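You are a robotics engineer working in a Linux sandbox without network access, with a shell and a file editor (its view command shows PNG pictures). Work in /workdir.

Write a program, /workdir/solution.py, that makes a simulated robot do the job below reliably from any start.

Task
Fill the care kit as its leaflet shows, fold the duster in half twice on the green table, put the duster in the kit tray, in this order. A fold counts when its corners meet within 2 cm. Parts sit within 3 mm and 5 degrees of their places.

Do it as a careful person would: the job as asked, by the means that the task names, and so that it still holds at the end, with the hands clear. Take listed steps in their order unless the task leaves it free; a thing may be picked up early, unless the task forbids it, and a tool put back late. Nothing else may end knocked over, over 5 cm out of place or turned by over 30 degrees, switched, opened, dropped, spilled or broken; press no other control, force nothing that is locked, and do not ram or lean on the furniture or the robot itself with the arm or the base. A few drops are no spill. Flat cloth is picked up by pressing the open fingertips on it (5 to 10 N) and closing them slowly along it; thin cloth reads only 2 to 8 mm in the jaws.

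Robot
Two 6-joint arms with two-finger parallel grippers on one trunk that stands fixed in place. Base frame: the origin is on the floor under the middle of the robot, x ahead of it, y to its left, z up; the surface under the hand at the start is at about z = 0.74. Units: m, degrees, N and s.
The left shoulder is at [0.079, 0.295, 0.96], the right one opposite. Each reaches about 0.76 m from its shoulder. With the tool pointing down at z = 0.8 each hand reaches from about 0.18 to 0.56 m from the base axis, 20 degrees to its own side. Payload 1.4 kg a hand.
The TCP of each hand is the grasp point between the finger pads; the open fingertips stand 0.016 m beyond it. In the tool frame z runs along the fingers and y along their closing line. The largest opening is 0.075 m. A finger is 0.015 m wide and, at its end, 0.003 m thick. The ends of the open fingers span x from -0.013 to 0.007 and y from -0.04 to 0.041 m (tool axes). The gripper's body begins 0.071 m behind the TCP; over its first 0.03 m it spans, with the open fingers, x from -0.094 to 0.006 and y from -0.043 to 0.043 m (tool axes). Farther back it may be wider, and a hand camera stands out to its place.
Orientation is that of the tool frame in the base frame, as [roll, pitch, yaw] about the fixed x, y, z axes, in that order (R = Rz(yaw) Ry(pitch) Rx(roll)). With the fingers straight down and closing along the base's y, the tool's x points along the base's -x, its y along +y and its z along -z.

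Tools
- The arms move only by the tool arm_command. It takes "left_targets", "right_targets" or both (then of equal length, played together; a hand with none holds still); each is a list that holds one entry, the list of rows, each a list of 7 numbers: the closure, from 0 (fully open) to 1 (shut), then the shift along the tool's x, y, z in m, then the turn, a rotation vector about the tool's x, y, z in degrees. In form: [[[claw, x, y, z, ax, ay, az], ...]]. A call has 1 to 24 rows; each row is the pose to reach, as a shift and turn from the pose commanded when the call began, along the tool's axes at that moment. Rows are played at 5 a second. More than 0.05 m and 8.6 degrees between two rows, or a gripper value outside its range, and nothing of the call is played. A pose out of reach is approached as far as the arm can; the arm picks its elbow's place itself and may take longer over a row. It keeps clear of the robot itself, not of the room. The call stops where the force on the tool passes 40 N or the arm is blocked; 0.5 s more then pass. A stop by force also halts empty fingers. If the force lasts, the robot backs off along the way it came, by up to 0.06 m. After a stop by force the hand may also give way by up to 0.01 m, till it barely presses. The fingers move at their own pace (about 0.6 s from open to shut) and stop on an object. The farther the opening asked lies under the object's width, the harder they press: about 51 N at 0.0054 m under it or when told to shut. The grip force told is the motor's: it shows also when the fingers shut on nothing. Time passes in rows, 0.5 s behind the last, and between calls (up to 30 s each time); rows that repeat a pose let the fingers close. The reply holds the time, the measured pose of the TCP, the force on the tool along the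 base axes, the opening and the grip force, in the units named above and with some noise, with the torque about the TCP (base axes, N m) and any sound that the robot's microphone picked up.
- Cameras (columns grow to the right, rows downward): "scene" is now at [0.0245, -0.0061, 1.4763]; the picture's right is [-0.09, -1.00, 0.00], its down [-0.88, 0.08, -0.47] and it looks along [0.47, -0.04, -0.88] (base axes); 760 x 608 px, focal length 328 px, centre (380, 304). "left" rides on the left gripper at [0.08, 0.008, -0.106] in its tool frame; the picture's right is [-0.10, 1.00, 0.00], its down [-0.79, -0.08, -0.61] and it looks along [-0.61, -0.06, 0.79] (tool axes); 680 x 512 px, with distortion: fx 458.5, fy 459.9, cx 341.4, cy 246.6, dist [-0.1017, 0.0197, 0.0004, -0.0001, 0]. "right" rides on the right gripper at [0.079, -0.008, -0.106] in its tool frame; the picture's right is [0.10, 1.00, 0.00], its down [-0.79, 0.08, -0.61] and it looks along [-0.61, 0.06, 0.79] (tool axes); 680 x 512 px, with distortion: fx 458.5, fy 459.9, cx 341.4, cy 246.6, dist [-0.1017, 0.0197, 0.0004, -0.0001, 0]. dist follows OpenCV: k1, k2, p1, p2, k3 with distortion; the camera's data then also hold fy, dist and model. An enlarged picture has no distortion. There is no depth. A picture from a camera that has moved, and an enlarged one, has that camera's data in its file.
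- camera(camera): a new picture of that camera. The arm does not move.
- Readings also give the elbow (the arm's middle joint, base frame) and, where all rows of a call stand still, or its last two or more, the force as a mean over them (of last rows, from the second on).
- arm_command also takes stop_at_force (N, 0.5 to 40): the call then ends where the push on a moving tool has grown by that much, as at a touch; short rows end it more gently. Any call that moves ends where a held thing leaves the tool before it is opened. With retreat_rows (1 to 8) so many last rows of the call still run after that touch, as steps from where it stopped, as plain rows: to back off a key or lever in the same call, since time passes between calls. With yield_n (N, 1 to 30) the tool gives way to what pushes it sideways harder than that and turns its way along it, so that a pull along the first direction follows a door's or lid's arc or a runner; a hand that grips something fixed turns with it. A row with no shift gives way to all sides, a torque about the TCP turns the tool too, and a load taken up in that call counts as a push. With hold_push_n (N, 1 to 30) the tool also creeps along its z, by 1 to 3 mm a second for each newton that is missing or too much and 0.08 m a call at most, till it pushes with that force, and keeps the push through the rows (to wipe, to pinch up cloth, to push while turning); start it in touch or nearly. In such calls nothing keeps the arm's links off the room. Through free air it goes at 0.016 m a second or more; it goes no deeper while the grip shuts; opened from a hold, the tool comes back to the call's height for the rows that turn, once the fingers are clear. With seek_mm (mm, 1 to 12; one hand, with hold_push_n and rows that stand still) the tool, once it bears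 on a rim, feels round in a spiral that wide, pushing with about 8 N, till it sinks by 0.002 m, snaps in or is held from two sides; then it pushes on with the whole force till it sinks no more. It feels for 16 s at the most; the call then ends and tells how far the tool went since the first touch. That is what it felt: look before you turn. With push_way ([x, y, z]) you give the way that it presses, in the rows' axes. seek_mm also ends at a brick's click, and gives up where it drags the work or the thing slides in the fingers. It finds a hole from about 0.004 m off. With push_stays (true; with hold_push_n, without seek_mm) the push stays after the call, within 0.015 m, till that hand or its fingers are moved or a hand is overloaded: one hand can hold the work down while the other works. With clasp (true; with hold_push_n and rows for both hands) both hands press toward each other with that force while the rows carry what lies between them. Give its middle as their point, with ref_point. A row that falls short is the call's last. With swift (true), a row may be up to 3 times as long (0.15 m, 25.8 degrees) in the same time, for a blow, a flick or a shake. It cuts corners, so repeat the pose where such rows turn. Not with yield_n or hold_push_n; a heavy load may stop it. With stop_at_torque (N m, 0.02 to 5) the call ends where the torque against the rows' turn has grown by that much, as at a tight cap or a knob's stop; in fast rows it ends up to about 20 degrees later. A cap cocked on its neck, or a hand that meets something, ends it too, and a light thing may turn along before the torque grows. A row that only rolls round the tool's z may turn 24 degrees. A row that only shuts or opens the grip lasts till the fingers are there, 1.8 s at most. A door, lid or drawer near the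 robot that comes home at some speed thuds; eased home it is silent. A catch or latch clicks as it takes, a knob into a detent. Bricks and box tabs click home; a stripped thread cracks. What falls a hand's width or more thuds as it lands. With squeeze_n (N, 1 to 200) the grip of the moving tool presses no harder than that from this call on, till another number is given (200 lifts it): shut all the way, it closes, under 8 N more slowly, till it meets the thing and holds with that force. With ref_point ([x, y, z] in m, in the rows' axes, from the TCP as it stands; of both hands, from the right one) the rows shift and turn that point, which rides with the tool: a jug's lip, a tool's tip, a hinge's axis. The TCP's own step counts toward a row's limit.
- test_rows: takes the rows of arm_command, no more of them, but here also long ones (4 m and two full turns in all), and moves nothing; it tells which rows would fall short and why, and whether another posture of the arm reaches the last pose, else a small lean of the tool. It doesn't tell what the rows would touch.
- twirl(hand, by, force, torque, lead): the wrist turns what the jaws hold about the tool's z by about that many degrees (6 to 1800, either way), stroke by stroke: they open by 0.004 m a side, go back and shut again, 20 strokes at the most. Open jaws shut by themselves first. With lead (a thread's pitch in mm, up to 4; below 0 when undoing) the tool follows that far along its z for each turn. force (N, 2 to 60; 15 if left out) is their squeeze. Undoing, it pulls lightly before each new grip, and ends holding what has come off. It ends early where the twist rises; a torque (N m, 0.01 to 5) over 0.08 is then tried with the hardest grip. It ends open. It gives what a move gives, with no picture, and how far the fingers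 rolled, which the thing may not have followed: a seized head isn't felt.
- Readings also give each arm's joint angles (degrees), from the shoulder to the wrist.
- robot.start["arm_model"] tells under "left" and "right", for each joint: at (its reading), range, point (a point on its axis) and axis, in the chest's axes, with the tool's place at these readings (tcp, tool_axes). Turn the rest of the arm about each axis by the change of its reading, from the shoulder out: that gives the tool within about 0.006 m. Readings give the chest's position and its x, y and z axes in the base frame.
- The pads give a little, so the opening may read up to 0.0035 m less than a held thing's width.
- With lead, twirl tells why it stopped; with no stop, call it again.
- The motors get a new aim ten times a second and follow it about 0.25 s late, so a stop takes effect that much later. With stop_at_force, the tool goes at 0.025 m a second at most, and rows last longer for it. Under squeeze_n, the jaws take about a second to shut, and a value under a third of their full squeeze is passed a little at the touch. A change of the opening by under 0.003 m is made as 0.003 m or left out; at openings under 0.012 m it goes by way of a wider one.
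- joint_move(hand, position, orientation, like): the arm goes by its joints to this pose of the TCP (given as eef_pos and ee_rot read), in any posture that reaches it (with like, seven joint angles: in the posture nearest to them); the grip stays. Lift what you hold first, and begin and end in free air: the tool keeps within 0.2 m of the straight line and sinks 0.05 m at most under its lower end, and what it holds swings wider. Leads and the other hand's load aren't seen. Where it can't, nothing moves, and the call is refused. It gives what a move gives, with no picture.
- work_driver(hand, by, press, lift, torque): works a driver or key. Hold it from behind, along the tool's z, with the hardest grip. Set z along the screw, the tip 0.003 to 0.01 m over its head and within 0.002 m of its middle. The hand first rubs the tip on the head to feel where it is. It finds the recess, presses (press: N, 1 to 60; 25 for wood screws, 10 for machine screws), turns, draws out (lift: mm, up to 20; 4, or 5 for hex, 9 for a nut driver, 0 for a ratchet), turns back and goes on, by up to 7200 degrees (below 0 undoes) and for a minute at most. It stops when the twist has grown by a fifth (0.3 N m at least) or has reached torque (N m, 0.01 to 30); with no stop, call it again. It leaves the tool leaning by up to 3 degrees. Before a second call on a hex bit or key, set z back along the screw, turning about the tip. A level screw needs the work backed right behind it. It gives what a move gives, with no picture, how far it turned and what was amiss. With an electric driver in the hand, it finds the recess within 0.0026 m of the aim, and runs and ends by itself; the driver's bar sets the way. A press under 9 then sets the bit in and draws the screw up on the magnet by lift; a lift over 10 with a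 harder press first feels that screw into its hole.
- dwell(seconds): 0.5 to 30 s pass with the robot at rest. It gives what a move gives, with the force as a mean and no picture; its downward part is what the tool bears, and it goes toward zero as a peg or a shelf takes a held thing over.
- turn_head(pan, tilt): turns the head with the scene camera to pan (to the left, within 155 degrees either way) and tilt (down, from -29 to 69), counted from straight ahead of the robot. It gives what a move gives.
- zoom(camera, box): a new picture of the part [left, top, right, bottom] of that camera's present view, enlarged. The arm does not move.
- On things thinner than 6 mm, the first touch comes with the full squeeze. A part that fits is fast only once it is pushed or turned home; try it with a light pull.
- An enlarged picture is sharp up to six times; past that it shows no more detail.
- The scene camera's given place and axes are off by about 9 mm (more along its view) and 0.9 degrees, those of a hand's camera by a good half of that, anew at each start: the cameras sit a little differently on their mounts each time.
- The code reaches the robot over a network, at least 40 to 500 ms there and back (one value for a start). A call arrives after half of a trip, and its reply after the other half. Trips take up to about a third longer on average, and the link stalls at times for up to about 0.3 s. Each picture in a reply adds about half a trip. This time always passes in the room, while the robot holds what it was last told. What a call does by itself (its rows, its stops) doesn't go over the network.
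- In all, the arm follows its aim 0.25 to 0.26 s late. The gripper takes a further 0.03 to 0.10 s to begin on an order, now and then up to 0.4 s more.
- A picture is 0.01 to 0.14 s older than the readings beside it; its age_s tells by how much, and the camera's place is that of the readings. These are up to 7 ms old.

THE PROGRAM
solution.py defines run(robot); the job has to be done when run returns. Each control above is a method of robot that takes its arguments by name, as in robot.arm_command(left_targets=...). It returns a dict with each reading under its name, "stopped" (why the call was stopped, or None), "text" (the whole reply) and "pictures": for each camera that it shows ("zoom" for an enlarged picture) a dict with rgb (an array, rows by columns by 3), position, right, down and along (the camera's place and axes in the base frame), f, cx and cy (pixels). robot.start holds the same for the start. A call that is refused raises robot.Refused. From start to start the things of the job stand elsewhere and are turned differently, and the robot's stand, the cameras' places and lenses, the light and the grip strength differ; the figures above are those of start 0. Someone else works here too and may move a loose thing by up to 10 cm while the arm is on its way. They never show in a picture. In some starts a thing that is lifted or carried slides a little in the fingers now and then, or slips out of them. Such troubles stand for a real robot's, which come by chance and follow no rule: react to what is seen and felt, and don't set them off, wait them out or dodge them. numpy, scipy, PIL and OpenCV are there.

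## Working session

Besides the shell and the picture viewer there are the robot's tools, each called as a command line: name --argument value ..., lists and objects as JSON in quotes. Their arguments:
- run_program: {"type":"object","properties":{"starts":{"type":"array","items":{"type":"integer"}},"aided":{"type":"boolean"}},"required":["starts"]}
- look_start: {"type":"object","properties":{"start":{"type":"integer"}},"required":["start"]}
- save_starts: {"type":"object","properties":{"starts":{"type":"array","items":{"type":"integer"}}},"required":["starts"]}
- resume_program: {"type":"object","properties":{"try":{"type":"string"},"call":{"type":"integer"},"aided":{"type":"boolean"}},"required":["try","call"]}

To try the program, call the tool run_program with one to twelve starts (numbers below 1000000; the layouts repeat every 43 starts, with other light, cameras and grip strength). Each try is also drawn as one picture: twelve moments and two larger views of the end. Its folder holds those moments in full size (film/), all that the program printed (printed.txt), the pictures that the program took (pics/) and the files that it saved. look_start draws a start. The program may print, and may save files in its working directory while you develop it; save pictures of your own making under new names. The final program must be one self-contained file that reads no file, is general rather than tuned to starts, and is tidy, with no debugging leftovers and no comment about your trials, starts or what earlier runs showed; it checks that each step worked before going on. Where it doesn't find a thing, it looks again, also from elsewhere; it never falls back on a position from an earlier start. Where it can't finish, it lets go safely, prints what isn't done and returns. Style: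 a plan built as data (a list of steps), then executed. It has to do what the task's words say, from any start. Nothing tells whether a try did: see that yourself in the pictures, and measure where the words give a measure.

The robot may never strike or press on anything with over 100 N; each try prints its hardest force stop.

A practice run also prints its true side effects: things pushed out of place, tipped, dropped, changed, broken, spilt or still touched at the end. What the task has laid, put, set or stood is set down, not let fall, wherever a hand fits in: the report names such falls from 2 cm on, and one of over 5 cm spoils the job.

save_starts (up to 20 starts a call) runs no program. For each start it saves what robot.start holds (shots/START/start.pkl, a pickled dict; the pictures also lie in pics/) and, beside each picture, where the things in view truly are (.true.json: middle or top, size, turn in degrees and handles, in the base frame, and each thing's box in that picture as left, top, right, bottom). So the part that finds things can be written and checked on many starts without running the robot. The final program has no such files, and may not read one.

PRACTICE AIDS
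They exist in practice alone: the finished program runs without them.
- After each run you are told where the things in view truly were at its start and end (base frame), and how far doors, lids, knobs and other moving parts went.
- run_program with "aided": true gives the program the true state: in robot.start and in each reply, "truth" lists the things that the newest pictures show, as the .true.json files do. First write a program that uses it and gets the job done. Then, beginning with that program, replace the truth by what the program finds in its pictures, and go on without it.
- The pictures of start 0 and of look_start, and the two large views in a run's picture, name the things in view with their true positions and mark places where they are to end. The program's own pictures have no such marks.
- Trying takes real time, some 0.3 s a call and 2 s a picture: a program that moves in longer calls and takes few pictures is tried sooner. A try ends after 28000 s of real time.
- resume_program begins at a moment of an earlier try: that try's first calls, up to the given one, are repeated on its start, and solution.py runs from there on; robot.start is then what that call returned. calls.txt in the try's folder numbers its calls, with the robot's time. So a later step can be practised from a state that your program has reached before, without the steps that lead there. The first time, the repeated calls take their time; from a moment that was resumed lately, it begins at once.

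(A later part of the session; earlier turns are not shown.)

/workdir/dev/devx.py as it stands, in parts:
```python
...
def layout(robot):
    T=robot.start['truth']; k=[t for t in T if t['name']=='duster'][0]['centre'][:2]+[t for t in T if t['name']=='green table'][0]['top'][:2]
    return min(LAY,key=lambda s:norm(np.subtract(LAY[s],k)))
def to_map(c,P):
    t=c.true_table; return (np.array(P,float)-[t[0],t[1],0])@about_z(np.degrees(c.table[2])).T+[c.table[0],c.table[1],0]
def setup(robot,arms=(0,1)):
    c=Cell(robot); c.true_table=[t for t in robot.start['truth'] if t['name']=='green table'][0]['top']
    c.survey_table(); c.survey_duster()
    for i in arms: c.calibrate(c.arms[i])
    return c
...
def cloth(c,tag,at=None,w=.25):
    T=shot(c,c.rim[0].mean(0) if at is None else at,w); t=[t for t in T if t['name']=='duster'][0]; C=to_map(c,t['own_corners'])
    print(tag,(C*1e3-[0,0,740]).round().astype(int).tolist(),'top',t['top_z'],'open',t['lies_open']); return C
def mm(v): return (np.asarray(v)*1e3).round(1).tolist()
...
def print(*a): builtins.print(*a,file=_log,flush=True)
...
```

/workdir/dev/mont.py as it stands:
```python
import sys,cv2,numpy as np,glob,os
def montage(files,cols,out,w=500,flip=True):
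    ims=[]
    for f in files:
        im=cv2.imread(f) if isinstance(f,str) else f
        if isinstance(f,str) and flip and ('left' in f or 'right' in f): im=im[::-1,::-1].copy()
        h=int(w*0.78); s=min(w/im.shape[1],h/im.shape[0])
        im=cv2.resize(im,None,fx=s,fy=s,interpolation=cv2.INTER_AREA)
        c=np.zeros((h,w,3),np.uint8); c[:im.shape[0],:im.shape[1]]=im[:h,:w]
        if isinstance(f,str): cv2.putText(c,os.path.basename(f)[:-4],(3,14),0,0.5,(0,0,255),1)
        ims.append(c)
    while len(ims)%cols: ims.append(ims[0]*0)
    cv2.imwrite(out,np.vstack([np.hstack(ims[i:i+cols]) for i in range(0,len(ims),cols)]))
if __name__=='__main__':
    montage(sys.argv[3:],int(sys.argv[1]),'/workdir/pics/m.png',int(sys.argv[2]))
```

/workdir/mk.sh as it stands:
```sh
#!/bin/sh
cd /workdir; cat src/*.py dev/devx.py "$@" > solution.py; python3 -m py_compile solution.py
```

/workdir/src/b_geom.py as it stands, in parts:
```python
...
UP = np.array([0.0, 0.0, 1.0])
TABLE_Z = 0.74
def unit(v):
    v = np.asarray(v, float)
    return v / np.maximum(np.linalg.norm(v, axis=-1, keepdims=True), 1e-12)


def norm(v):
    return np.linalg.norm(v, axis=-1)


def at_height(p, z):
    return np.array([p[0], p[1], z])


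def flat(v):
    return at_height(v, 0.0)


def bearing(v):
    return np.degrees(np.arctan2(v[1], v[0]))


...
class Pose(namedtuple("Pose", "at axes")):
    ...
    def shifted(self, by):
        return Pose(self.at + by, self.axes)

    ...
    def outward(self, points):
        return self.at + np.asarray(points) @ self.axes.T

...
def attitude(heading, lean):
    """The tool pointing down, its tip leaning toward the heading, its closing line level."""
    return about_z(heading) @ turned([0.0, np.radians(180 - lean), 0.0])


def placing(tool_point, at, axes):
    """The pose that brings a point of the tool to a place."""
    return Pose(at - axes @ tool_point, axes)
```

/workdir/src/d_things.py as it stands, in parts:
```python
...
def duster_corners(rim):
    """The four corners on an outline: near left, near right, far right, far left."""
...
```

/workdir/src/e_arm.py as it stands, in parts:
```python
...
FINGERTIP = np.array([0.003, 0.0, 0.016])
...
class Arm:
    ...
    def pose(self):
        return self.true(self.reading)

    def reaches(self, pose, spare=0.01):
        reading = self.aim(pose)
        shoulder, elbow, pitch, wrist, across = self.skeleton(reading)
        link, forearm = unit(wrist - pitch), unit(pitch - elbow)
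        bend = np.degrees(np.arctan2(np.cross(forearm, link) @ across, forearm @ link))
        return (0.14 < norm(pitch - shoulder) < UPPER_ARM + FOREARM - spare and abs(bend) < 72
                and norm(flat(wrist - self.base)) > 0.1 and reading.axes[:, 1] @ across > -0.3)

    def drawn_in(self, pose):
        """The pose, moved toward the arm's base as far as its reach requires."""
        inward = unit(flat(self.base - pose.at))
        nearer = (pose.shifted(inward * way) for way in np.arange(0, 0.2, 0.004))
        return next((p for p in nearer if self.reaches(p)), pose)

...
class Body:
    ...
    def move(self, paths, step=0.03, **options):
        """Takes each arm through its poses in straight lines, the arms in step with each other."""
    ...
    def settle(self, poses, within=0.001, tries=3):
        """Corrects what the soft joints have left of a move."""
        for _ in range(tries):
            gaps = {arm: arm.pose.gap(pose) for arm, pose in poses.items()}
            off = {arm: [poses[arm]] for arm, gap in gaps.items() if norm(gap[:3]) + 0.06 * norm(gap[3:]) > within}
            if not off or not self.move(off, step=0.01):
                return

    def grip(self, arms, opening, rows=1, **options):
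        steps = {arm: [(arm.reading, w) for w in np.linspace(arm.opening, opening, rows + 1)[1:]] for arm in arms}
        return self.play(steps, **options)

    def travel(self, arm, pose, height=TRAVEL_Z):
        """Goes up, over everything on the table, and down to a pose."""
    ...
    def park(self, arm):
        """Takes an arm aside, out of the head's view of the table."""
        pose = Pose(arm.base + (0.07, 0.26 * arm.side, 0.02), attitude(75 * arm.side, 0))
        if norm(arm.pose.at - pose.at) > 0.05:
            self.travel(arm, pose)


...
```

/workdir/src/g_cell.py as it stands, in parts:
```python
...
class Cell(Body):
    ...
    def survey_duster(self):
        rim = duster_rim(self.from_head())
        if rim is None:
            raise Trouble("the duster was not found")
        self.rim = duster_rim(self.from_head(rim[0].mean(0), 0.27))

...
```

run_program --starts '[0,7,8,26,20,40]' --aided true

```text
start 0: the program ran to its end; ended at 173 s after 96 calls; force stops 0; side effects: none; picture: runs/013_start0/film.png
truly, at the start (base frame, m): polish tin middle [0.356, 0.335, 0.755], turned 120.0 degrees; oil bottle middle [0.445, 0.283, 0.779], turned 68.0 degrees; buffing brush middle [0.637, 0.288, 0.759], turned 42.0 degrees; filler stick middle [0.701, 0.227, 0.765], turned -64.0 degrees; filler stick middle [0.264, 0.264, 0.765], turned -78.0 degrees; duster middle [0.423, 0.032, 0.74], its own corners [[0.253, 0.196, 0.741], [0.262, -0.128, 0.741], [0.585, -0.125, 0.741], [0.576, 0.198, 0.741]], 100% lying open; green table top [0.535, -0.02, 0.74], turned -90.0 degrees; kit tray top [0.389, -0.286, 0.745], turned -90.0 degrees; kit tray middle [0.43, -0.286, 0.753], turned -90.0 degrees
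truly, at the end (base frame, m): polish tin middle [0.356, 0.335, 0.755], turned 120.0 degrees; oil bottle middle [0.445, 0.283, 0.779], turned 68.0 degrees; buffing brush middle [0.637, 0.288, 0.759], turned 42.0 degrees; filler stick middle [0.701, 0.227, 0.765], turned -64.0 degrees; filler stick middle [0.264, 0.264, 0.765], turned -78.0 degrees; duster middle [0.408, -0.064, 0.748], its own corners [[0.323, 0.027, 0.741], [0.337, -0.001, 0.741], [0.356, 0.026, 0.741], [0.338, 0.006, 0.741]], 26% lying open; green table top [0.535, -0.02, 0.74], turned -90.0 degrees; kit tray top [0.389, -0.286, 0.745], turned -90.0 degrees

start 7: the program ran to its end; ended at 174 s after 94 calls; force stops 0; side effects: none; picture: runs/013_start7/film.png
truly, at the start (base frame, m): polish tin middle [0.378, 0.229, 0.755], turned -151.0 degrees; oil bottle middle [0.523, 0.293, 0.779], turned -14.0 degrees; buffing brush middle [0.482, 0.182, 0.759], turned 55.0 degrees; filler stick middle [0.337, 0.336, 0.765], turned -87.0 degrees; filler stick middle [0.419, 0.32, 0.765], turned 170.0 degrees; duster middle [0.445, -0.034, 0.74], its own corners [[0.276, 0.131, 0.741], [0.283, -0.193, 0.741], [0.606, -0.191, 0.741], [0.599, 0.131, 0.741]], 100% lying open; green table top [0.535, -0.07, 0.74], turned -90.0 degrees; kit tray top [0.389, -0.336, 0.745], turned -90.0 degrees; kit tray middle [0.43, -0.336, 0.753], turned -90.0 degrees
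truly, at the end (base frame, m): polish tin middle [0.378, 0.229, 0.755], turned -151.0 degrees; oil bottle middle [0.523, 0.293, 0.779], turned -14.0 degrees; buffing brush middle [0.482, 0.182, 0.759], turned 55.0 degrees; filler stick middle [0.337, 0.336, 0.765], turned -87.0 degrees; filler stick middle [0.419, 0.32, 0.765], turned 170.0 degrees; duster middle [0.392, -0.143, 0.749], its own corners [[0.323, -0.045, 0.741], [0.315, -0.094, 0.741], [0.317, -0.079, 0.741], [0.346, -0.044, 0.741]], 26% lying open; green table top [0.535, -0.07, 0.74], turned -90.0 degrees; kit tray top [0.389, -0.336, 0.745], turned -90.0 degrees

start 8: the program ran to its end; ended at 178 s after 96 calls; force stops 0; side effects: none; picture: runs/013_start8/film.png
truly, at the start (base frame, m): polish tin middle [0.301, 0.248, 0.755], turned 179.0 degrees; oil bottle middle [0.621, 0.328, 0.779], turned 78.0 degrees; buffing brush middle [0.386, 0.275, 0.759], turned 40.0 degrees; filler stick middle [0.478, 0.333, 0.765], turned -32.0 degrees; filler stick middle [0.456, 0.285, 0.765], turned -167.0 degrees; duster middle [0.434, 0.024, 0.74], its own corners [[0.269, 0.193, 0.741], [0.268, -0.131, 0.741], [0.591, -0.137, 0.741], [0.592, 0.186, 0.741]], 100% lying open; green table top [0.535, -0.02, 0.74], turned -90.0 degrees; kit tray top [0.389, -0.286, 0.745], turned -90.0 degrees; kit tray middle [0.43, -0.286, 0.753], turned -90.0 degrees
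truly, at the end (base frame, m): polish tin middle [0.301, 0.248, 0.755], turned 179.0 degrees; oil bottle middle [0.621, 0.328, 0.779], turned 78.0 degrees; buffing brush middle [0.386, 0.275, 0.759], turned 40.0 degrees; filler stick middle [0.478, 0.333, 0.765], turned -32.0 degrees; filler stick middle [0.456, 0.285, 0.765], turned -167.0 degrees; duster middle [0.361, -0.05, 0.748], its own corners [[0.258, 0.009, 0.741], [0.275, -0.001, 0.741], [0.271, 0.005, 0.741], [0.279, 0.015, 0.742]], 26% lying open; green table top [0.535, -0.02, 0.74], turned -90.0 degrees; kit tray top [0.389, -0.286, 0.745], turned -90.0 degrees

start 26: the program ran to its end; ended at 196 s after 94 calls; force stops 0; side effects: none; picture: runs/013_start26/film.png
truly, at the start (base frame, m): polish tin middle [0.307, 0.231, 0.755], turned -177.0 degrees; oil bottle middle [0.482, 0.204, 0.779], turned -85.0 degrees; buffing brush middle [0.605, 0.262, 0.759], turned 98.0 degrees; filler stick middle [0.368, 0.268, 0.765], turned -46.0 degrees; filler stick middle [0.535, 0.211, 0.765], turned -162.0 degrees; duster middle [0.427, -0.013, 0.74], its own corners [[0.267, 0.161, 0.741], [0.256, -0.162, 0.741], [0.579, -0.18, 0.741], [0.59, 0.143, 0.741]], 100% lying open; green table top [0.535, -0.07, 0.74], turned -90.0 degrees; kit tray top [0.389, -0.336, 0.745], turned -90.0 degrees; kit tray middle [0.43, -0.336, 0.753], turned -90.0 degrees
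truly, at the end (base frame, m): polish tin middle [0.307, 0.231, 0.755], turned -177.0 degrees; oil bottle middle [0.482, 0.204, 0.779], turned -85.0 degrees; buffing brush middle [0.605, 0.262, 0.759], turned 98.0 degrees; filler stick middle [0.368, 0.268, 0.765], turned -46.0 degrees; filler stick middle [0.535, 0.211, 0.765], turned -162.0 degrees; duster middle [0.408, -0.101, 0.752], its own corners [[0.351, -0.005, 0.741], [0.323, -0.105, 0.743], [0.331, -0.072, 0.741], [0.356, -0.024, 0.741]], 24% lying open; green table top [0.535, -0.07, 0.74], turned -90.0 degrees; kit tray top [0.389, -0.336, 0.745], turned -90.0 degrees

start 20: the program ran to its end; ended at 206 s after 96 calls; force stops 0; side effects: none; picture: runs/013_start20/film.png
truly, at the start (base frame, m): polish tin middle [0.699, 0.158, 0.755], turned 107.0 degrees; oil bottle middle [0.356, 0.321, 0.779], turned -22.0 degrees; buffing brush middle [0.277, 0.382, 0.759], turned -9.0 degrees; filler stick middle [0.501, 0.25, 0.765], turned -168.0 degrees; filler stick middle [0.353, 0.246, 0.765], turned -26.0 degrees; duster middle [0.42, 0.011, 0.74], its own corners [[0.242, 0.168, 0.741], [0.265, -0.155, 0.741], [0.587, -0.139, 0.741], [0.565, 0.183, 0.741]], 100% lying open; green table top [0.535, -0.02, 0.74], turned -90.0 degrees; kit tray top [0.389, -0.286, 0.745], turned -90.0 degrees; kit tray middle [0.43, -0.286, 0.753], turned -90.0 degrees
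truly, at the end (base frame, m): polish tin middle [0.699, 0.158, 0.755], turned 107.0 degrees; oil bottle middle [0.356, 0.321, 0.779], turned -22.0 degrees; buffing brush middle [0.277, 0.382, 0.759], turned -9.0 degrees; filler stick middle [0.501, 0.25, 0.765], turned -168.0 degrees; filler stick middle [0.353, 0.246, 0.765], turned -26.0 degrees; duster middle [0.377, -0.064, 0.745], its own corners [[0.252, -0.028, 0.741], [0.308, 0.004, 0.741], [0.312, 0.008, 0.742], [0.292, 0.007, 0.741]], 30% lying open; green table top [0.535, -0.02, 0.74], turned -90.0 degrees; kit tray top [0.389, -0.286, 0.745], turned -90.0 degrees

start 40: the program ran to its end; ended at 164 s after 96 calls; force stops 0; side effects: none; picture: runs/013_start40/film.png
truly, at the start (base frame, m): polish tin middle [0.332, 0.296, 0.755], turned -31.0 degrees; oil bottle middle [0.498, 0.185, 0.779], turned -155.0 degrees; buffing brush middle [0.431, 0.193, 0.759], turned 131.0 degrees; filler stick middle [0.339, 0.221, 0.765], turned -108.0 degrees; filler stick middle [0.578, 0.343, 0.765], turned -178.0 degrees; duster middle [0.422, -0.031, 0.74], its own corners [[0.246, 0.128, 0.741], [0.264, -0.195, 0.741], [0.587, -0.183, 0.741], [0.569, 0.139, 0.741]], 100% lying open; green table top [0.535, -0.07, 0.74], turned -90.0 degrees; kit tray top [0.389, -0.336, 0.745], turned -90.0 degrees; kit tray middle [0.43, -0.336, 0.753], turned -90.0 degrees
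truly, at the end (base frame, m): polish tin middle [0.332, 0.296, 0.755], turned -31.0 degrees; oil bottle middle [0.498, 0.185, 0.779], turned -155.0 degrees; buffing brush middle [0.431, 0.193, 0.759], turned 131.0 degrees; filler stick middle [0.339, 0.221, 0.765], turned -108.0 degrees; filler stick middle [0.578, 0.343, 0.765], turned -178.0 degrees; duster middle [0.392, -0.092, 0.757], its own corners [[0.347, -0.019, 0.743], [0.307, -0.107, 0.742], [0.354, -0.121, 0.741], [0.376, 0.037, 0.741]], 24% lying open; green table top [0.535, -0.07, 0.74], turned -90.0 degrees; kit tray top [0.389, -0.336, 0.745], turned -90.0 degrees
```

```bash
cd /workdir; for s in 0 7 8 26 20 40; do echo "== $s"; grep -v "^start\|^pinched\|drawn\| laid" runs/013_start$s/log.txt | cut -c1-170; done; python3 dev/mont.py 4 400 $(for s in 0 8 26 20; do ls runs/013_start$s/pics/*zoom.png | tail -6 | sed -n '1p;3p;4p;6p'; done)
```

```text
== 0
 pinch 0.05 pressed [[-1.4, 0.3, 0.1], [-1.2, -0.5, -0.8]] shut [[2.7, -3.1, 1.0], [3.0, 3.3, 0.6]] width [0.0045, 0.0047] [0.002, 0.0018]
 up [0.002, 0.0018]
f1 up [[236, 200, 38], [254, -121, 36], [264, -140, 58], [244, 176, 39]] top 0.935 open 0.1
fold1 [[291, 203, 1], [310, -120, 1], [354, -140, 1], [300, 178, 1]] top 0.76 open 0.53
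GAPS [-8.4, 24.9, 0.0] [-44.3, 19.2, 0.0]
 pinch 0.05 pressed [[0.7, 1.2, -0.6]] shut [[4.3, 5.0, -0.2]] width [0.0025] [0.0025]
 up [0.0025]
f2 up [[286, 51, 15], [290, 24, 26], [315, 28, 7], [295, 37, 34]] top 0.937 open 0.08
fold2 [[320, 33, 1], [335, 5, 1], [353, 32, 1], [336, 12, 1]] top 0.791 open 0.26
SPREAD 33.0
real 249
== 7
 pinch 0.04 pressed [[-1.5, 0.3, 0.1], [-0.2, 0.4, -0.8]] shut [[0.7, 0.2, 0.1], [0.4, 0.2, -0.4]] width [0.0023, 0.0021] [0.0023, 0.0021]
 up [0.0023, 0.0021]
f1 up [[252, 135, 32], [260, -188, 31], [273, -193, 32], [260, 128, 37]] top 0.932 open 0.08
fold1 [[293, 139, 1], [308, -184, 1], [314, -188, 1], [301, 130, 1]] top 0.754 open 0.53
GAPS [-8.2, 8.9, 0.0] [-6.1, 3.9, 0.0]
 pinch 0.07 pressed [[0.2, -0.6, 0.4]] shut [[4.8, 1.5, 0.6]] width [0.0027] [0.0027]
 up [0.0027]
f2 up [[284, 34, 39], [289, -38, 53], [286, -19, 44], [310, 23, 33]] top 0.948 open 0.1
fold2 [[321, -37, 1], [314, -86, 1], [316, -71, 1], [344, -35, 1]] top 0.782 open 0.26
SPREAD 58.8
real 214
== 8
 pinch 0.05 pressed [[1.2, -0.4, 0.1], [0.1, 1.3, -1.1]] shut [[3.6, -2.2, 0.6], [1.4, 4.0, -0.4]] width [0.0018, 0.0057] [0.0018, 0.0057]
 up [0.0018, 0.0018]
f1 up [[262, 185, 27], [252, -137, 33], [262, -140, 31], [265, 175, 34]] top 0.932 open 0.09
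fold1 [[301, 186, 1], [299, -138, 1], [306, -141, 1], [315, 180, 1]] top 0.758 open 0.53
GAPS [-14.0, 6.1, 0.0] [-7.0, 3.0, 0.0]
 pinch 0.05 pressed [[-0.1, -0.7, -0.3]] shut [[3.7, 0.8, -0.2]] width [0.0021] [0.0021]
 up [0.0021]
f2 up [[168, -23, 63], [192, -68, 56], [191, -61, 51], [190, -19, 54]] top 0.946 open 0.1
fold2 [[255, 1, 1], [272, -9, 1], [268, -3, 1], [276, 7, 2]] top 0.764 open 0.26
SPREAD 21.9
real 223
== 26
 pinch 0.06 pressed [[0.4, -1.4, -0.8], [0.6, 1.6, 0.3]] shut [[1.9, -8.3, 0.7], [5.6, 8.5, 2.1]] width [0.0052, 0.0058] [0.0016, 0.0018]
 up [0.0016, 0.0018]
f1 up [[268, 156, 53], [234, -129, 40], [267, -182, 59], [282, 124, 22]] top 0.938 open 0.14
fold1 [[340, 173, 1], [312, -146, 1], [374, -171, 1], [317, 136, 1]] top 0.765 open 0.52
GAPS [22.6, 37.2, 0.0] [-61.3, 24.3, 0.0]
 pinch 0.04 pressed [[0.3, -0.7, 0.2]] shut [[4.8, 1.7, 0.7]] width [0.002] [0.002]
 up [0.002]
f2 up [[323, 28, 18], [302, -6, 28], [325, -40, 10], [328, 14, 31]] top 0.929 open 0.1
fold2 [[355, -8, 1], [328, -108, 3], [336, -75, 1], [360, -27, 1]] top 0.787 open 0.24
SPREAD 103.9
real 249
== 20
 pinch 0.05 pressed [[0.4, -1.8, 0.7], [-0.1, 1.1, -0.2]] shut [[6.5, -6.9, 2.2], [3.6, 4.8, 1.5]] width [0.0059, 0.0046] [0.0017, 0.0017]
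 up [0.0017, 0.0017]
f1 up [[220, 144, 33], [262, -159, 30], [265, -147, 26], [251, 148, 42]] top 0.937 open 0.12
fold1 [[283, 157, 1], [307, -163, 1], [307, -152, 1], [301, 152, 1]] top 0.758 open 0.53
GAPS [-18.0, 5.1, 0.0] [-0.0, -11.0, 0.0]
 pinch 0.06 pressed [[0.5, -0.5, -0.5]] shut [[3.6, 0.8, -0.2]] width [0.0021] [0.0021]
 up [0.0021]
f2 up [[213, 25, 66], [270, 6, 34], [271, 10, 30], [252, 23, 35]] top 0.936 open 0.1
fold2 [[251, -38, 1], [307, -7, 1], [311, -3, 2], [291, -4, 1]] top 0.774 open 0.3
SPREAD 70.0
real 250
== 40
 pinch 0.04 pressed [[-0.5, 0.4, -0.0], [-0.7, -0.3, 0.3]] shut [[2.7, -2.1, -0.1], [0.1, 1.0, 0.3]] width [0.0018, 0.0018] [0.0018, 0.0018]
 up [0.0018, 0.0018]
f1 up [[229, 138, 34], [252, -185, 30], [255, -191, 30], [245, 131, 37]] top 0.931 open 0.09
fold1 [[285, 137, 1], [306, -185, 1], [312, -188, 1], [294, 129, 1]] top 0.754 open 0.53
GAPS [-9.1, 8.9, 0.0] [-6.0, 2.9, 0.0]
 pinch 0.06 pressed [[-1.2, -0.7, 0.4]] shut [[2.2, 1.3, 0.8]] width [0.0016] [0.0016]
 up [0.0016]
f2 up [[292, 40, 16], [267, -25, 25], [360, -104, 1], [341, 60, 1]] top 0.929 open 0.17
fold2 [[341, -11, 3], [302, -99, 2], [349, -113, 1], [369, 46, 1]] top 0.798 open 0.24
SPREAD 159.7
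real 200
```

View /workdir/pics/m.png

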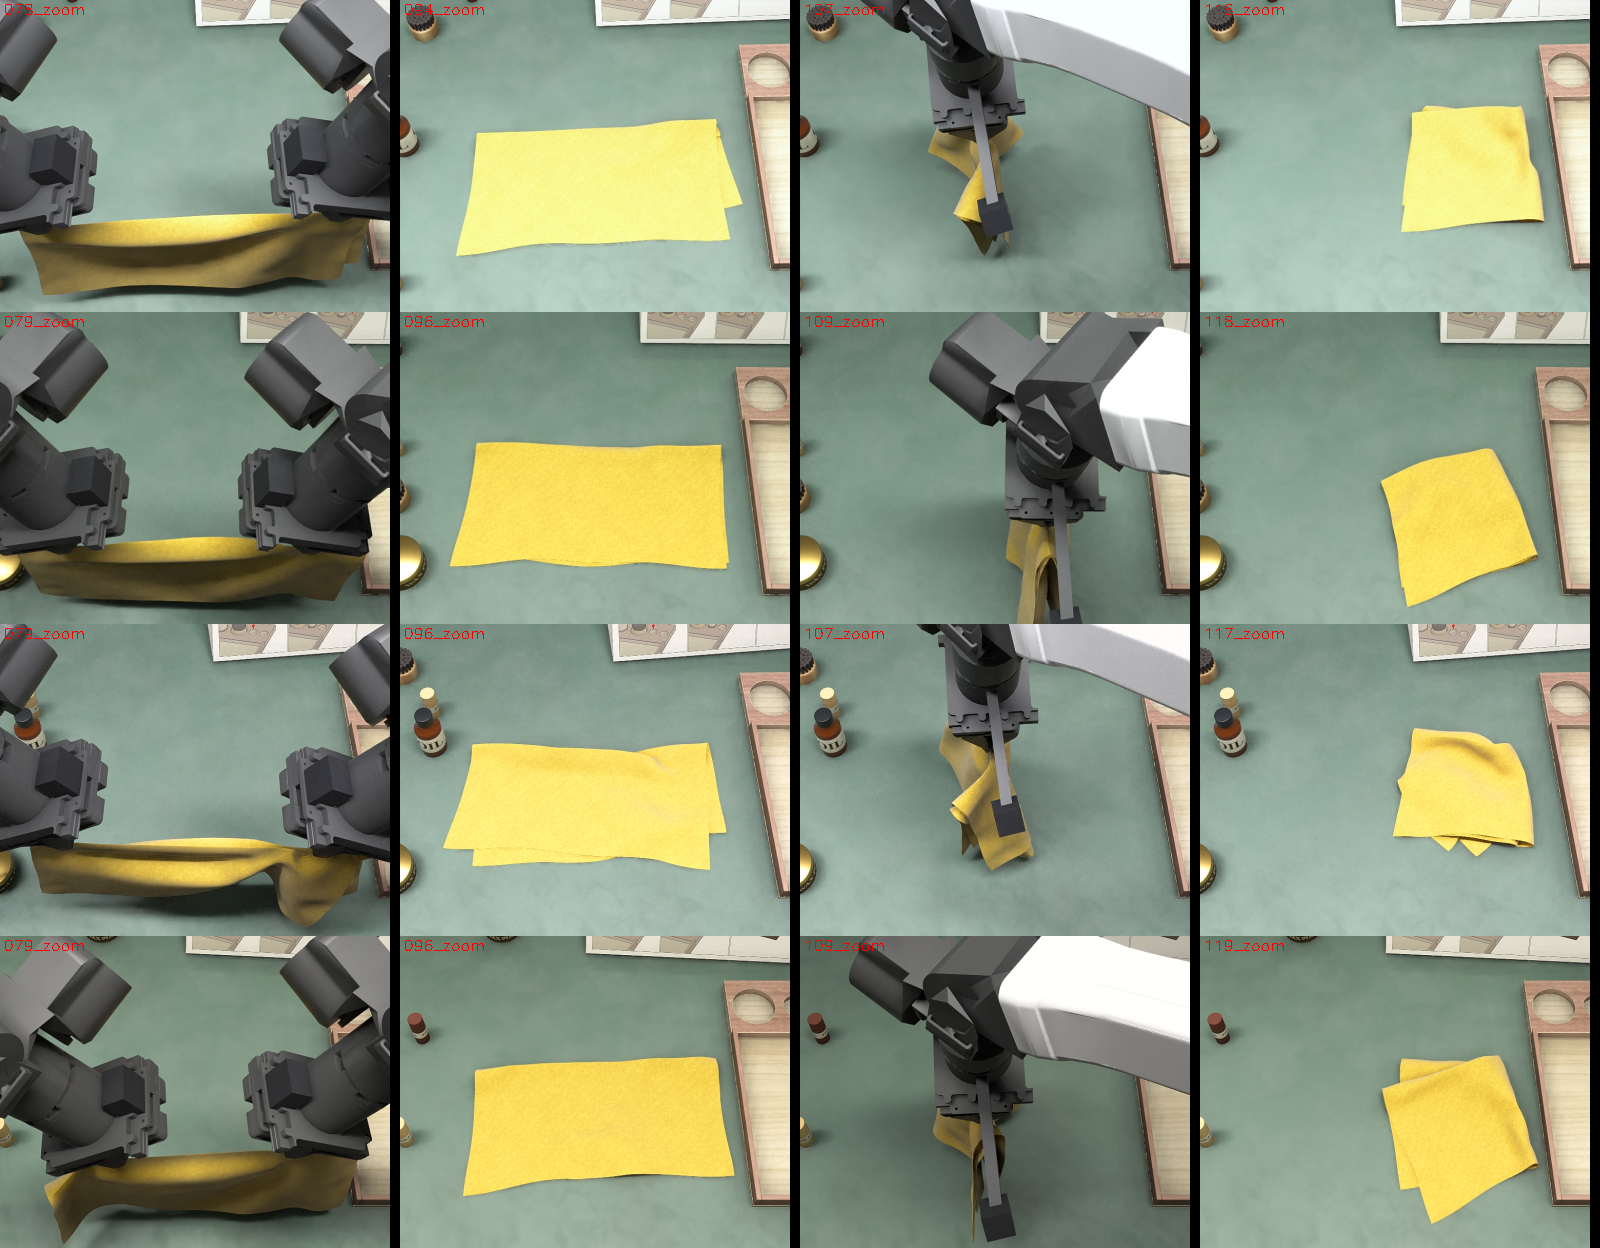

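```bash
cd /workdir
cat > dev/x3.py <<'E'
def pinch(c,poses,w,force=7,n=10):
    c.grip(list(poses),w)
    for arm,p in poses.items(): c.travel(arm,p.shifted(UP*.03),height=.85)
    low={a:p.shifted(UP*.008) for a,p in poses.items()}
    c.move({a:[p] for a,p in low.items()},step=.01); c.settle(low)
    way=np.mean([a.reading.axes.T@-UP for a in poses],0).tolist()
    c.grip(list(poses),w,6,hold_push_n=force,push_way=way); A=[mm(a.pose.outward(FINGERTIP)-p.outward(FINGERTIP)) for a,p in poses.items()]
    c.grip(list(poses),0,n,hold_push_n=force,push_way=way); W=[a.width for a in poses]
    c.grip(list(poses),0,3); B=[mm(a.pose.outward(FINGERTIP)-p.outward(FINGERTIP)) for a,p in poses.items()]
    print(' pinch',w,'pressed',A,'shut',B,'width',W,[a.width for a in poses])
def shifts(top,end): return [UP*.03,flat(top)*.4+UP*top[2]*.75,top,end]
def lay(c,poses,top,end,tag,w=.014,at=None):
    way=unit(flat(end-top))
    c.move({a:[p.shifted(v) for v in shifts(top,end)[:3]] for a,p in poses.items()},step=.02); print(' up',[a.width for a in poses],c.stopped); cloth(c,tag+' up',at)
    c.move({a:[p.shifted(end)] for a,p in poses.items()},step=.015)
    c.grip(list(poses),w,3)
    c.move({a:[a.drawn_in(p.shifted(v)) for v in (end+way*.02+UP*.006,end+way*.02+UP*.04)] for a,p in poses.items()},step=.01)
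    for a in reversed(list(poses)): c.park(a)
def crease(K,i,j,k,l):
    """K[i]->K[j], K[k]->K[l]"""
    m1,m2=(K[i]+K[j])/2,(K[k]+K[l])/2; u=unit(flat(m2-m1)); n=unit(flat(K[j]-K[i]+K[l]-K[k])); v=np.cross(n,UP); v*=np.sign(v@u)
    u=unit(u*norm(m2-m1)**2+v*norm(K[j]-K[i])**2); M=at_height((m1+m2)/2,TABLE_Z); return M,u
def ends(rim,M,u):
    d=rim[0]-M; near=abs(d@np.cross(UP,u))<.022; t=d@u
    return t[near&(t<0)].max(),t[near&(t>0)].min()
def experiment(robot):
    s=layout(robot); c=setup(robot)
    w1,w2,f2,carry={0:(.04,.04,7,'closed'),7:(.035,.035,10,'mid'),29:(.04,.04,10,'closed'),27:(.03,.045,7,'open'),14:(.035,.035,7,'closed'),3:(.04,.03,10,'low')}[s]
    K=duster_corners(c.rim); cloth(c,'start'); near=c.table[0]-.308; wall=c.table[1]-.148
    M,u=crease(K,0,1,3,2); t0,t1=ends(c.rim,M,u); n=np.cross(UP,u); best=None
    for lean in range(6,52,2):
        for inset in (.025,.04,.055):
            for far,other in((c.left,c.right),(c.right,c.left)):
                for y0 in sorted(np.arange(wall+.04,.1,.02),key=lambda y:abs(y+.06)):
                    poses={far:placing(FINGERTIP,M+u*(t1-inset),attitude(bearing(u),lean)),other:placing(FINGERTIP,M+u*(t0+.025),attitude(bearing(u),lean))}
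                    dx=np.array([near+.015-K[:2,0].min(),0,0])
                    top,end=dx+n*(y0+.19-M[1])+UP*.175,dx+n*(y0-M[1])+UP*.006
                    if all(a.reaches(p.shifted(v)) for a,p in poses.items() for v in [0*UP]+shifts(top,end)):
                        cost=lean+inset*300+abs(y0+.06)*60
                        if best is None or cost<best[0]: best=(cost,lean,inset,far.name,y0,poses,top,end)
                        break
        if best and lean>best[1]+8: break
    print(best[:5]); poses,top,end=best[5:]
    pinch(c,poses,w1); lay(c,poses,top,end,'f1')
    C=cloth(c,'fold1'); print('GAPS',mm(C[0]-C[1]),mm(C[3]-C[2]))
    c.survey_duster(); K=duster_corners(c.rim); M,u=crease(K,1,2,0,3); t0,t1=ends(c.rim,M,u); n=np.cross(u,UP); print('strip',t0,t1,M)
    lean=28
    poses={c.left:placing(FINGERTIP,M+u*(t1-.018),attitude(bearing(-u),lean)),c.right:placing(FINGERTIP,M+u*(t0+.018),attitude(bearing(u),lean))}
    x0=near+.05-M[0]; top,end=n*(x0-.02)+UP*.175,n*(x0+.17)+UP*.008
    print('reach',[a.reaches(p.shifted(v)) for a,p in poses.items() for v in [0*UP]+shifts(top,end)])
    pinch(c,poses,w2,f2); cloth(c,'pinched'); lay(c,poses,top,end,'f2',.018)
    C=cloth(c,'fold2'); print('SPREAD',mm(max(norm(p-q) for p in C for q in C)))
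    c.survey_duster(); K=duster_corners(c.rim); M=at_height(K.mean(0),TABLE_Z); a=c.right
    goal=to_map(c,[c.true_table[0]-.146,c.true_table[1]-.266,.74])
    if carry in('closed','open'):
        tip=K[2] if carry=='closed' else K[0]; d=unit(flat(tip-M)); P=at_height(tip,TABLE_Z)-d*.038; hd=45+bearing(K[3]-K[0]); L=.19
    else:
        tip=(K[2]+K[1])/2; d=unit(flat(tip-M)); P=at_height(tip,TABLE_Z)-d*.028; hd=bearing(d)+90; L=.135
    poses={a:next(p for p in(placing(FINGERTIP,P,attitude(hd,l)) for l in range(6,50,2)) if a.reaches(p.shifted(UP*.03)))}
    pinch(c,poses,.04,10); end=flat(goal-M)+d*.018+UP*.014
    if carry=='low':
        c.move({a:[poses[a].shifted(v) for v in(d*.02+UP*.08,flat(end)-d*.06+UP*.08)]},step=.015); cloth(c,'up',goal); c.move({a:[poses[a].shifted(end)]},step=.015)
    else:
        top=flat(end)-d*(L+.0)+UP*(L+.03)
        c.move({a:[a.drawn_in(poses[a].shifted(v)) for v in(UP*.03,-d*.06+UP*(L+.04),top+UP*.02)]},step=.02); cloth(c,'up',goal); print(a.width)
        c.move({a:[a.drawn_in(poses[a].shifted(v)) for v in(top,end)]},step=.015)
    c.grip([a],.03,3); c.move({a:[a.pose.shifted(UP*.05)]},step=.01); c.park(a)
    C=cloth(c,'tray',goal,.2); print('SPREAD',mm(max(norm(p-q) for p in C for q in C)))
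E
./mk.sh dev/x3.py
```

```text
(no output)
```

run_program --starts '[0,7,29,27,14,3]' --aided true

```text
start 0: the program ran to its end; ended at 199 s after 111 calls; force stops 0; side effects: none; picture: runs/014_start0/film.png
truly, at the start (base frame, m): polish tin middle [0.356, 0.335, 0.755], turned 120.0 degrees; oil bottle middle [0.445, 0.283, 0.779], turned 68.0 degrees; buffing brush middle [0.637, 0.288, 0.759], turned 42.0 degrees; filler stick middle [0.701, 0.227, 0.765], turned -64.0 degrees; filler stick middle [0.264, 0.264, 0.765], turned -78.0 degrees; duster middle [0.423, 0.032, 0.74], its own corners [[0.253, 0.196, 0.741], [0.262, -0.128, 0.741], [0.585, -0.125, 0.741], [0.576, 0.198, 0.741]], 100% lying open; green table top [0.535, -0.02, 0.74], turned -90.0 degrees; kit tray top [0.389, -0.286, 0.745], turned -90.0 degrees; kit tray middle [0.43, -0.286, 0.753], turned -90.0 degrees
truly, at the end (base frame, m): polish tin middle [0.356, 0.335, 0.755], turned 120.0 degrees; oil bottle middle [0.446, 0.283, 0.779], turned 75.0 degrees; buffing brush middle [0.637, 0.288, 0.759], turned 42.0 degrees; filler stick middle [0.701, 0.227, 0.765], turned -64.0 degrees; filler stick middle [0.264, 0.264, 0.765], turned -78.0 degrees; duster middle [0.415, -0.302, 0.756], its own corners [[0.321, -0.152, 0.78], [0.354, -0.317, 0.752], [0.397, -0.411, 0.758], [0.422, -0.171, 0.75]], 38% lying open; green table top [0.535, -0.02, 0.74], turned -90.0 degrees; kit tray top [0.388, -0.283, 0.745], turned -90.0 degrees

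start 7: the program ran to its end; ended at 220 s after 110 calls; force stops 0; side effects: none; picture: runs/014_start7/film.png
truly, at the start (base frame, m): polish tin middle [0.378, 0.229, 0.755], turned -151.0 degrees; oil bottle middle [0.523, 0.293, 0.779], turned -14.0 degrees; buffing brush middle [0.482, 0.182, 0.759], turned 55.0 degrees; filler stick middle [0.337, 0.336, 0.765], turned -87.0 degrees; filler stick middle [0.419, 0.32, 0.765], turned 170.0 degrees; duster middle [0.445, -0.034, 0.74], its own corners [[0.276, 0.131, 0.741], [0.283, -0.193, 0.741], [0.606, -0.191, 0.741], [0.599, 0.131, 0.741]], 100% lying open; green table top [0.535, -0.07, 0.74], turned -90.0 degrees; kit tray top [0.389, -0.336, 0.745], turned -90.0 degrees; kit tray middle [0.43, -0.336, 0.753], turned -90.0 degrees
truly, at the end (base frame, m): polish tin middle [0.378, 0.229, 0.755], turned -151.0 degrees; oil bottle middle [0.523, 0.293, 0.779], turned -14.0 degrees; buffing brush middle [0.482, 0.182, 0.759], turned 55.0 degrees; filler stick middle [0.337, 0.336, 0.765], turned -87.0 degrees; filler stick middle [0.419, 0.32, 0.765], turned 170.0 degrees; duster middle [0.388, -0.039, 0.743], its own corners [[0.301, 0.14, 0.741], [0.286, -0.182, 0.741], [0.361, -0.204, 0.741], [0.352, 0.102, 0.741]], 56% lying open; green table top [0.535, -0.07, 0.74], turned -90.0 degrees; kit tray top [0.389, -0.336, 0.745], turned -90.0 degrees

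start 29: the program ran to its end; ended at 77 s after 49 calls; force stops 0; side effects: none; picture: runs/014_start29/film.png
truly, at the start (base frame, m): polish tin middle [0.556, 0.252, 0.755], turned -106.0 degrees; oil bottle middle [0.402, 0.236, 0.779], turned -160.0 degrees; buffing brush middle [0.468, 0.302, 0.759], turned -52.0 degrees; filler stick middle [0.468, 0.389, 0.765], turned -61.0 degrees; filler stick middle [0.609, 0.331, 0.765], turned 7.0 degrees; duster middle [0.549, 0.019, 0.74], its own corners [[0.373, 0.178, 0.741], [0.391, -0.145, 0.741], [0.714, -0.133, 0.741], [0.696, 0.189, 0.741]], 100% lying open; green table top [0.635, -0.02, 0.74], turned -90.0 degrees; kit tray top [0.489, -0.286, 0.745], turned -90.0 degrees; kit tray middle [0.53, -0.286, 0.753], turned -90.0 degrees
truly, at the end (base frame, m): polish tin middle [0.556, 0.252, 0.755], turned -106.0 degrees; oil bottle middle [0.402, 0.236, 0.779], turned -160.0 degrees; buffing brush middle [0.468, 0.302, 0.759], turned -52.0 degrees; filler stick middle [0.468, 0.389, 0.765], turned -61.0 degrees; filler stick middle [0.609, 0.331, 0.765], turned 7.0 degrees; duster middle [0.549, 0.019, 0.74], its own corners [[0.373, 0.178, 0.741], [0.391, -0.145, 0.741], [0.714, -0.133, 0.741], [0.696, 0.189, 0.741]], 100% lying open; green table top [0.635, -0.02, 0.74], turned -90.0 degrees; kit tray top [0.489, -0.286, 0.745], turned -90.0 degrees

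start 27: the program ran to its end; ended at 223 s after 111 calls; force stops 3, the hardest at 73 N; side effects: none; picture: runs/014_start27/film.png
truly, at the start (base frame, m): polish tin middle [0.417, 0.148, 0.755], turned -64.0 degrees; oil bottle middle [0.382, 0.221, 0.779], turned 175.0 degrees; buffing brush middle [0.72, 0.247, 0.759], turned 121.0 degrees; filler stick middle [0.648, 0.2, 0.765], turned -154.0 degrees; filler stick middle [0.585, 0.283, 0.765], turned 63.0 degrees; duster middle [0.459, -0.087, 0.74], its own corners [[0.286, 0.073, 0.741], [0.301, -0.25, 0.741], [0.624, -0.241, 0.741], [0.608, 0.082, 0.741]], 100% lying open; green table top [0.585, -0.12, 0.74], turned -90.0 degrees; kit tray top [0.439, -0.386, 0.745], turned -90.0 degrees; kit tray middle [0.48, -0.386, 0.753], turned -90.0 degrees
truly, at the end (base frame, m): polish tin middle [0.417, 0.148, 0.755], turned -64.0 degrees; oil bottle middle [0.382, 0.221, 0.779], turned 175.0 degrees; buffing brush middle [0.72, 0.247, 0.759], turned 121.0 degrees; filler stick middle [0.648, 0.2, 0.765], turned -154.0 degrees; filler stick middle [0.585, 0.283, 0.765], turned 63.0 degrees; duster middle [0.423, -0.074, 0.742], its own corners [[0.356, 0.087, 0.745], [0.338, -0.224, 0.741], [0.347, -0.232, 0.741], [0.368, 0.076, 0.741]], 52% lying open; green table top [0.585, -0.12, 0.74], turned -90.0 degrees; kit tray top [0.439, -0.386, 0.745], turned -90.0 degrees

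start 14: the program ran to its end; ended at 202 s after 112 calls; force stops 1, the hardest at 40 N; side effects: none; picture: runs/014_start14/film.png
truly, at the start (base frame, m): polish tin middle [0.423, 0.418, 0.755], turned 28.0 degrees; oil bottle middle [0.679, 0.383, 0.779], turned -144.0 degrees; buffing brush middle [0.544, 0.39, 0.759], turned 39.0 degrees; filler stick middle [0.738, 0.304, 0.765], turned 170.0 degrees; filler stick middle [0.523, 0.318, 0.765], turned 159.0 degrees; duster middle [0.537, 0.109, 0.74], its own corners [[0.358, 0.264, 0.741], [0.383, -0.058, 0.741], [0.705, -0.04, 0.741], [0.68, 0.282, 0.741]], 100% lying open; green table top [0.635, 0.03, 0.74], turned -90.0 degrees; kit tray top [0.489, -0.236, 0.745], turned -90.0 degrees; kit tray middle [0.53, -0.236, 0.753], turned -90.0 degrees
truly, at the end (base frame, m): polish tin middle [0.423, 0.418, 0.755], turned 28.0 degrees; oil bottle middle [0.679, 0.383, 0.779], turned -144.0 degrees; buffing brush middle [0.544, 0.39, 0.759], turned 39.0 degrees; filler stick middle [0.738, 0.304, 0.765], turned 170.0 degrees; filler stick middle [0.523, 0.318, 0.765], turned 159.0 degrees; duster middle [0.502, -0.177, 0.756], its own corners [[0.403, 0.013, 0.741], [0.415, -0.138, 0.746], [0.61, -0.347, 0.758], [0.6, -0.181, 0.745]], 48% lying open; green table top [0.635, 0.03, 0.74], turned -90.0 degrees; kit tray top [0.489, -0.236, 0.745], turned -90.0 degrees

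start 3: the program ran to its end; ended at 246 s after 123 calls; force stops 0; side effects: none; picture: runs/014_start3/film.png
truly, at the start (base frame, m): polish tin middle [0.363, 0.351, 0.755], turned -98.0 degrees; oil bottle middle [0.323, 0.249, 0.779], turned -37.0 degrees; buffing brush middle [0.419, 0.24, 0.759], turned -152.0 degrees; filler stick middle [0.545, 0.255, 0.765], turned -129.0 degrees; filler stick middle [0.47, 0.305, 0.765], turned -72.0 degrees; duster middle [0.499, 0.02, 0.74], its own corners [[0.316, 0.17, 0.741], [0.35, -0.152, 0.741], [0.672, -0.124, 0.744], [0.638, 0.197, 0.741]], 100% lying open; green table top [0.585, -0.02, 0.74], turned -90.0 degrees; kit tray top [0.439, -0.286, 0.745], turned -90.0 degrees; kit tray middle [0.48, -0.286, 0.753], turned -90.0 degrees
truly, at the end (base frame, m): polish tin middle [0.363, 0.351, 0.755], turned -98.0 degrees; oil bottle middle [0.325, 0.253, 0.779], turned -36.0 degrees; buffing brush middle [0.419, 0.24, 0.759], turned -152.0 degrees; filler stick middle [0.545, 0.255, 0.765], turned -129.0 degrees; filler stick middle [0.47, 0.305, 0.765], turned -72.0 degrees; duster middle [0.453, -0.21, 0.757], its own corners [[0.37, -0.028, 0.741], [0.463, -0.126, 0.743], [0.434, -0.397, 0.752], [0.588, -0.141, 0.741]], 52% lying open; green table top [0.585, -0.02, 0.74], turned -90.0 degrees; kit tray top [0.439, -0.286, 0.745], turned -90.0 degrees
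```

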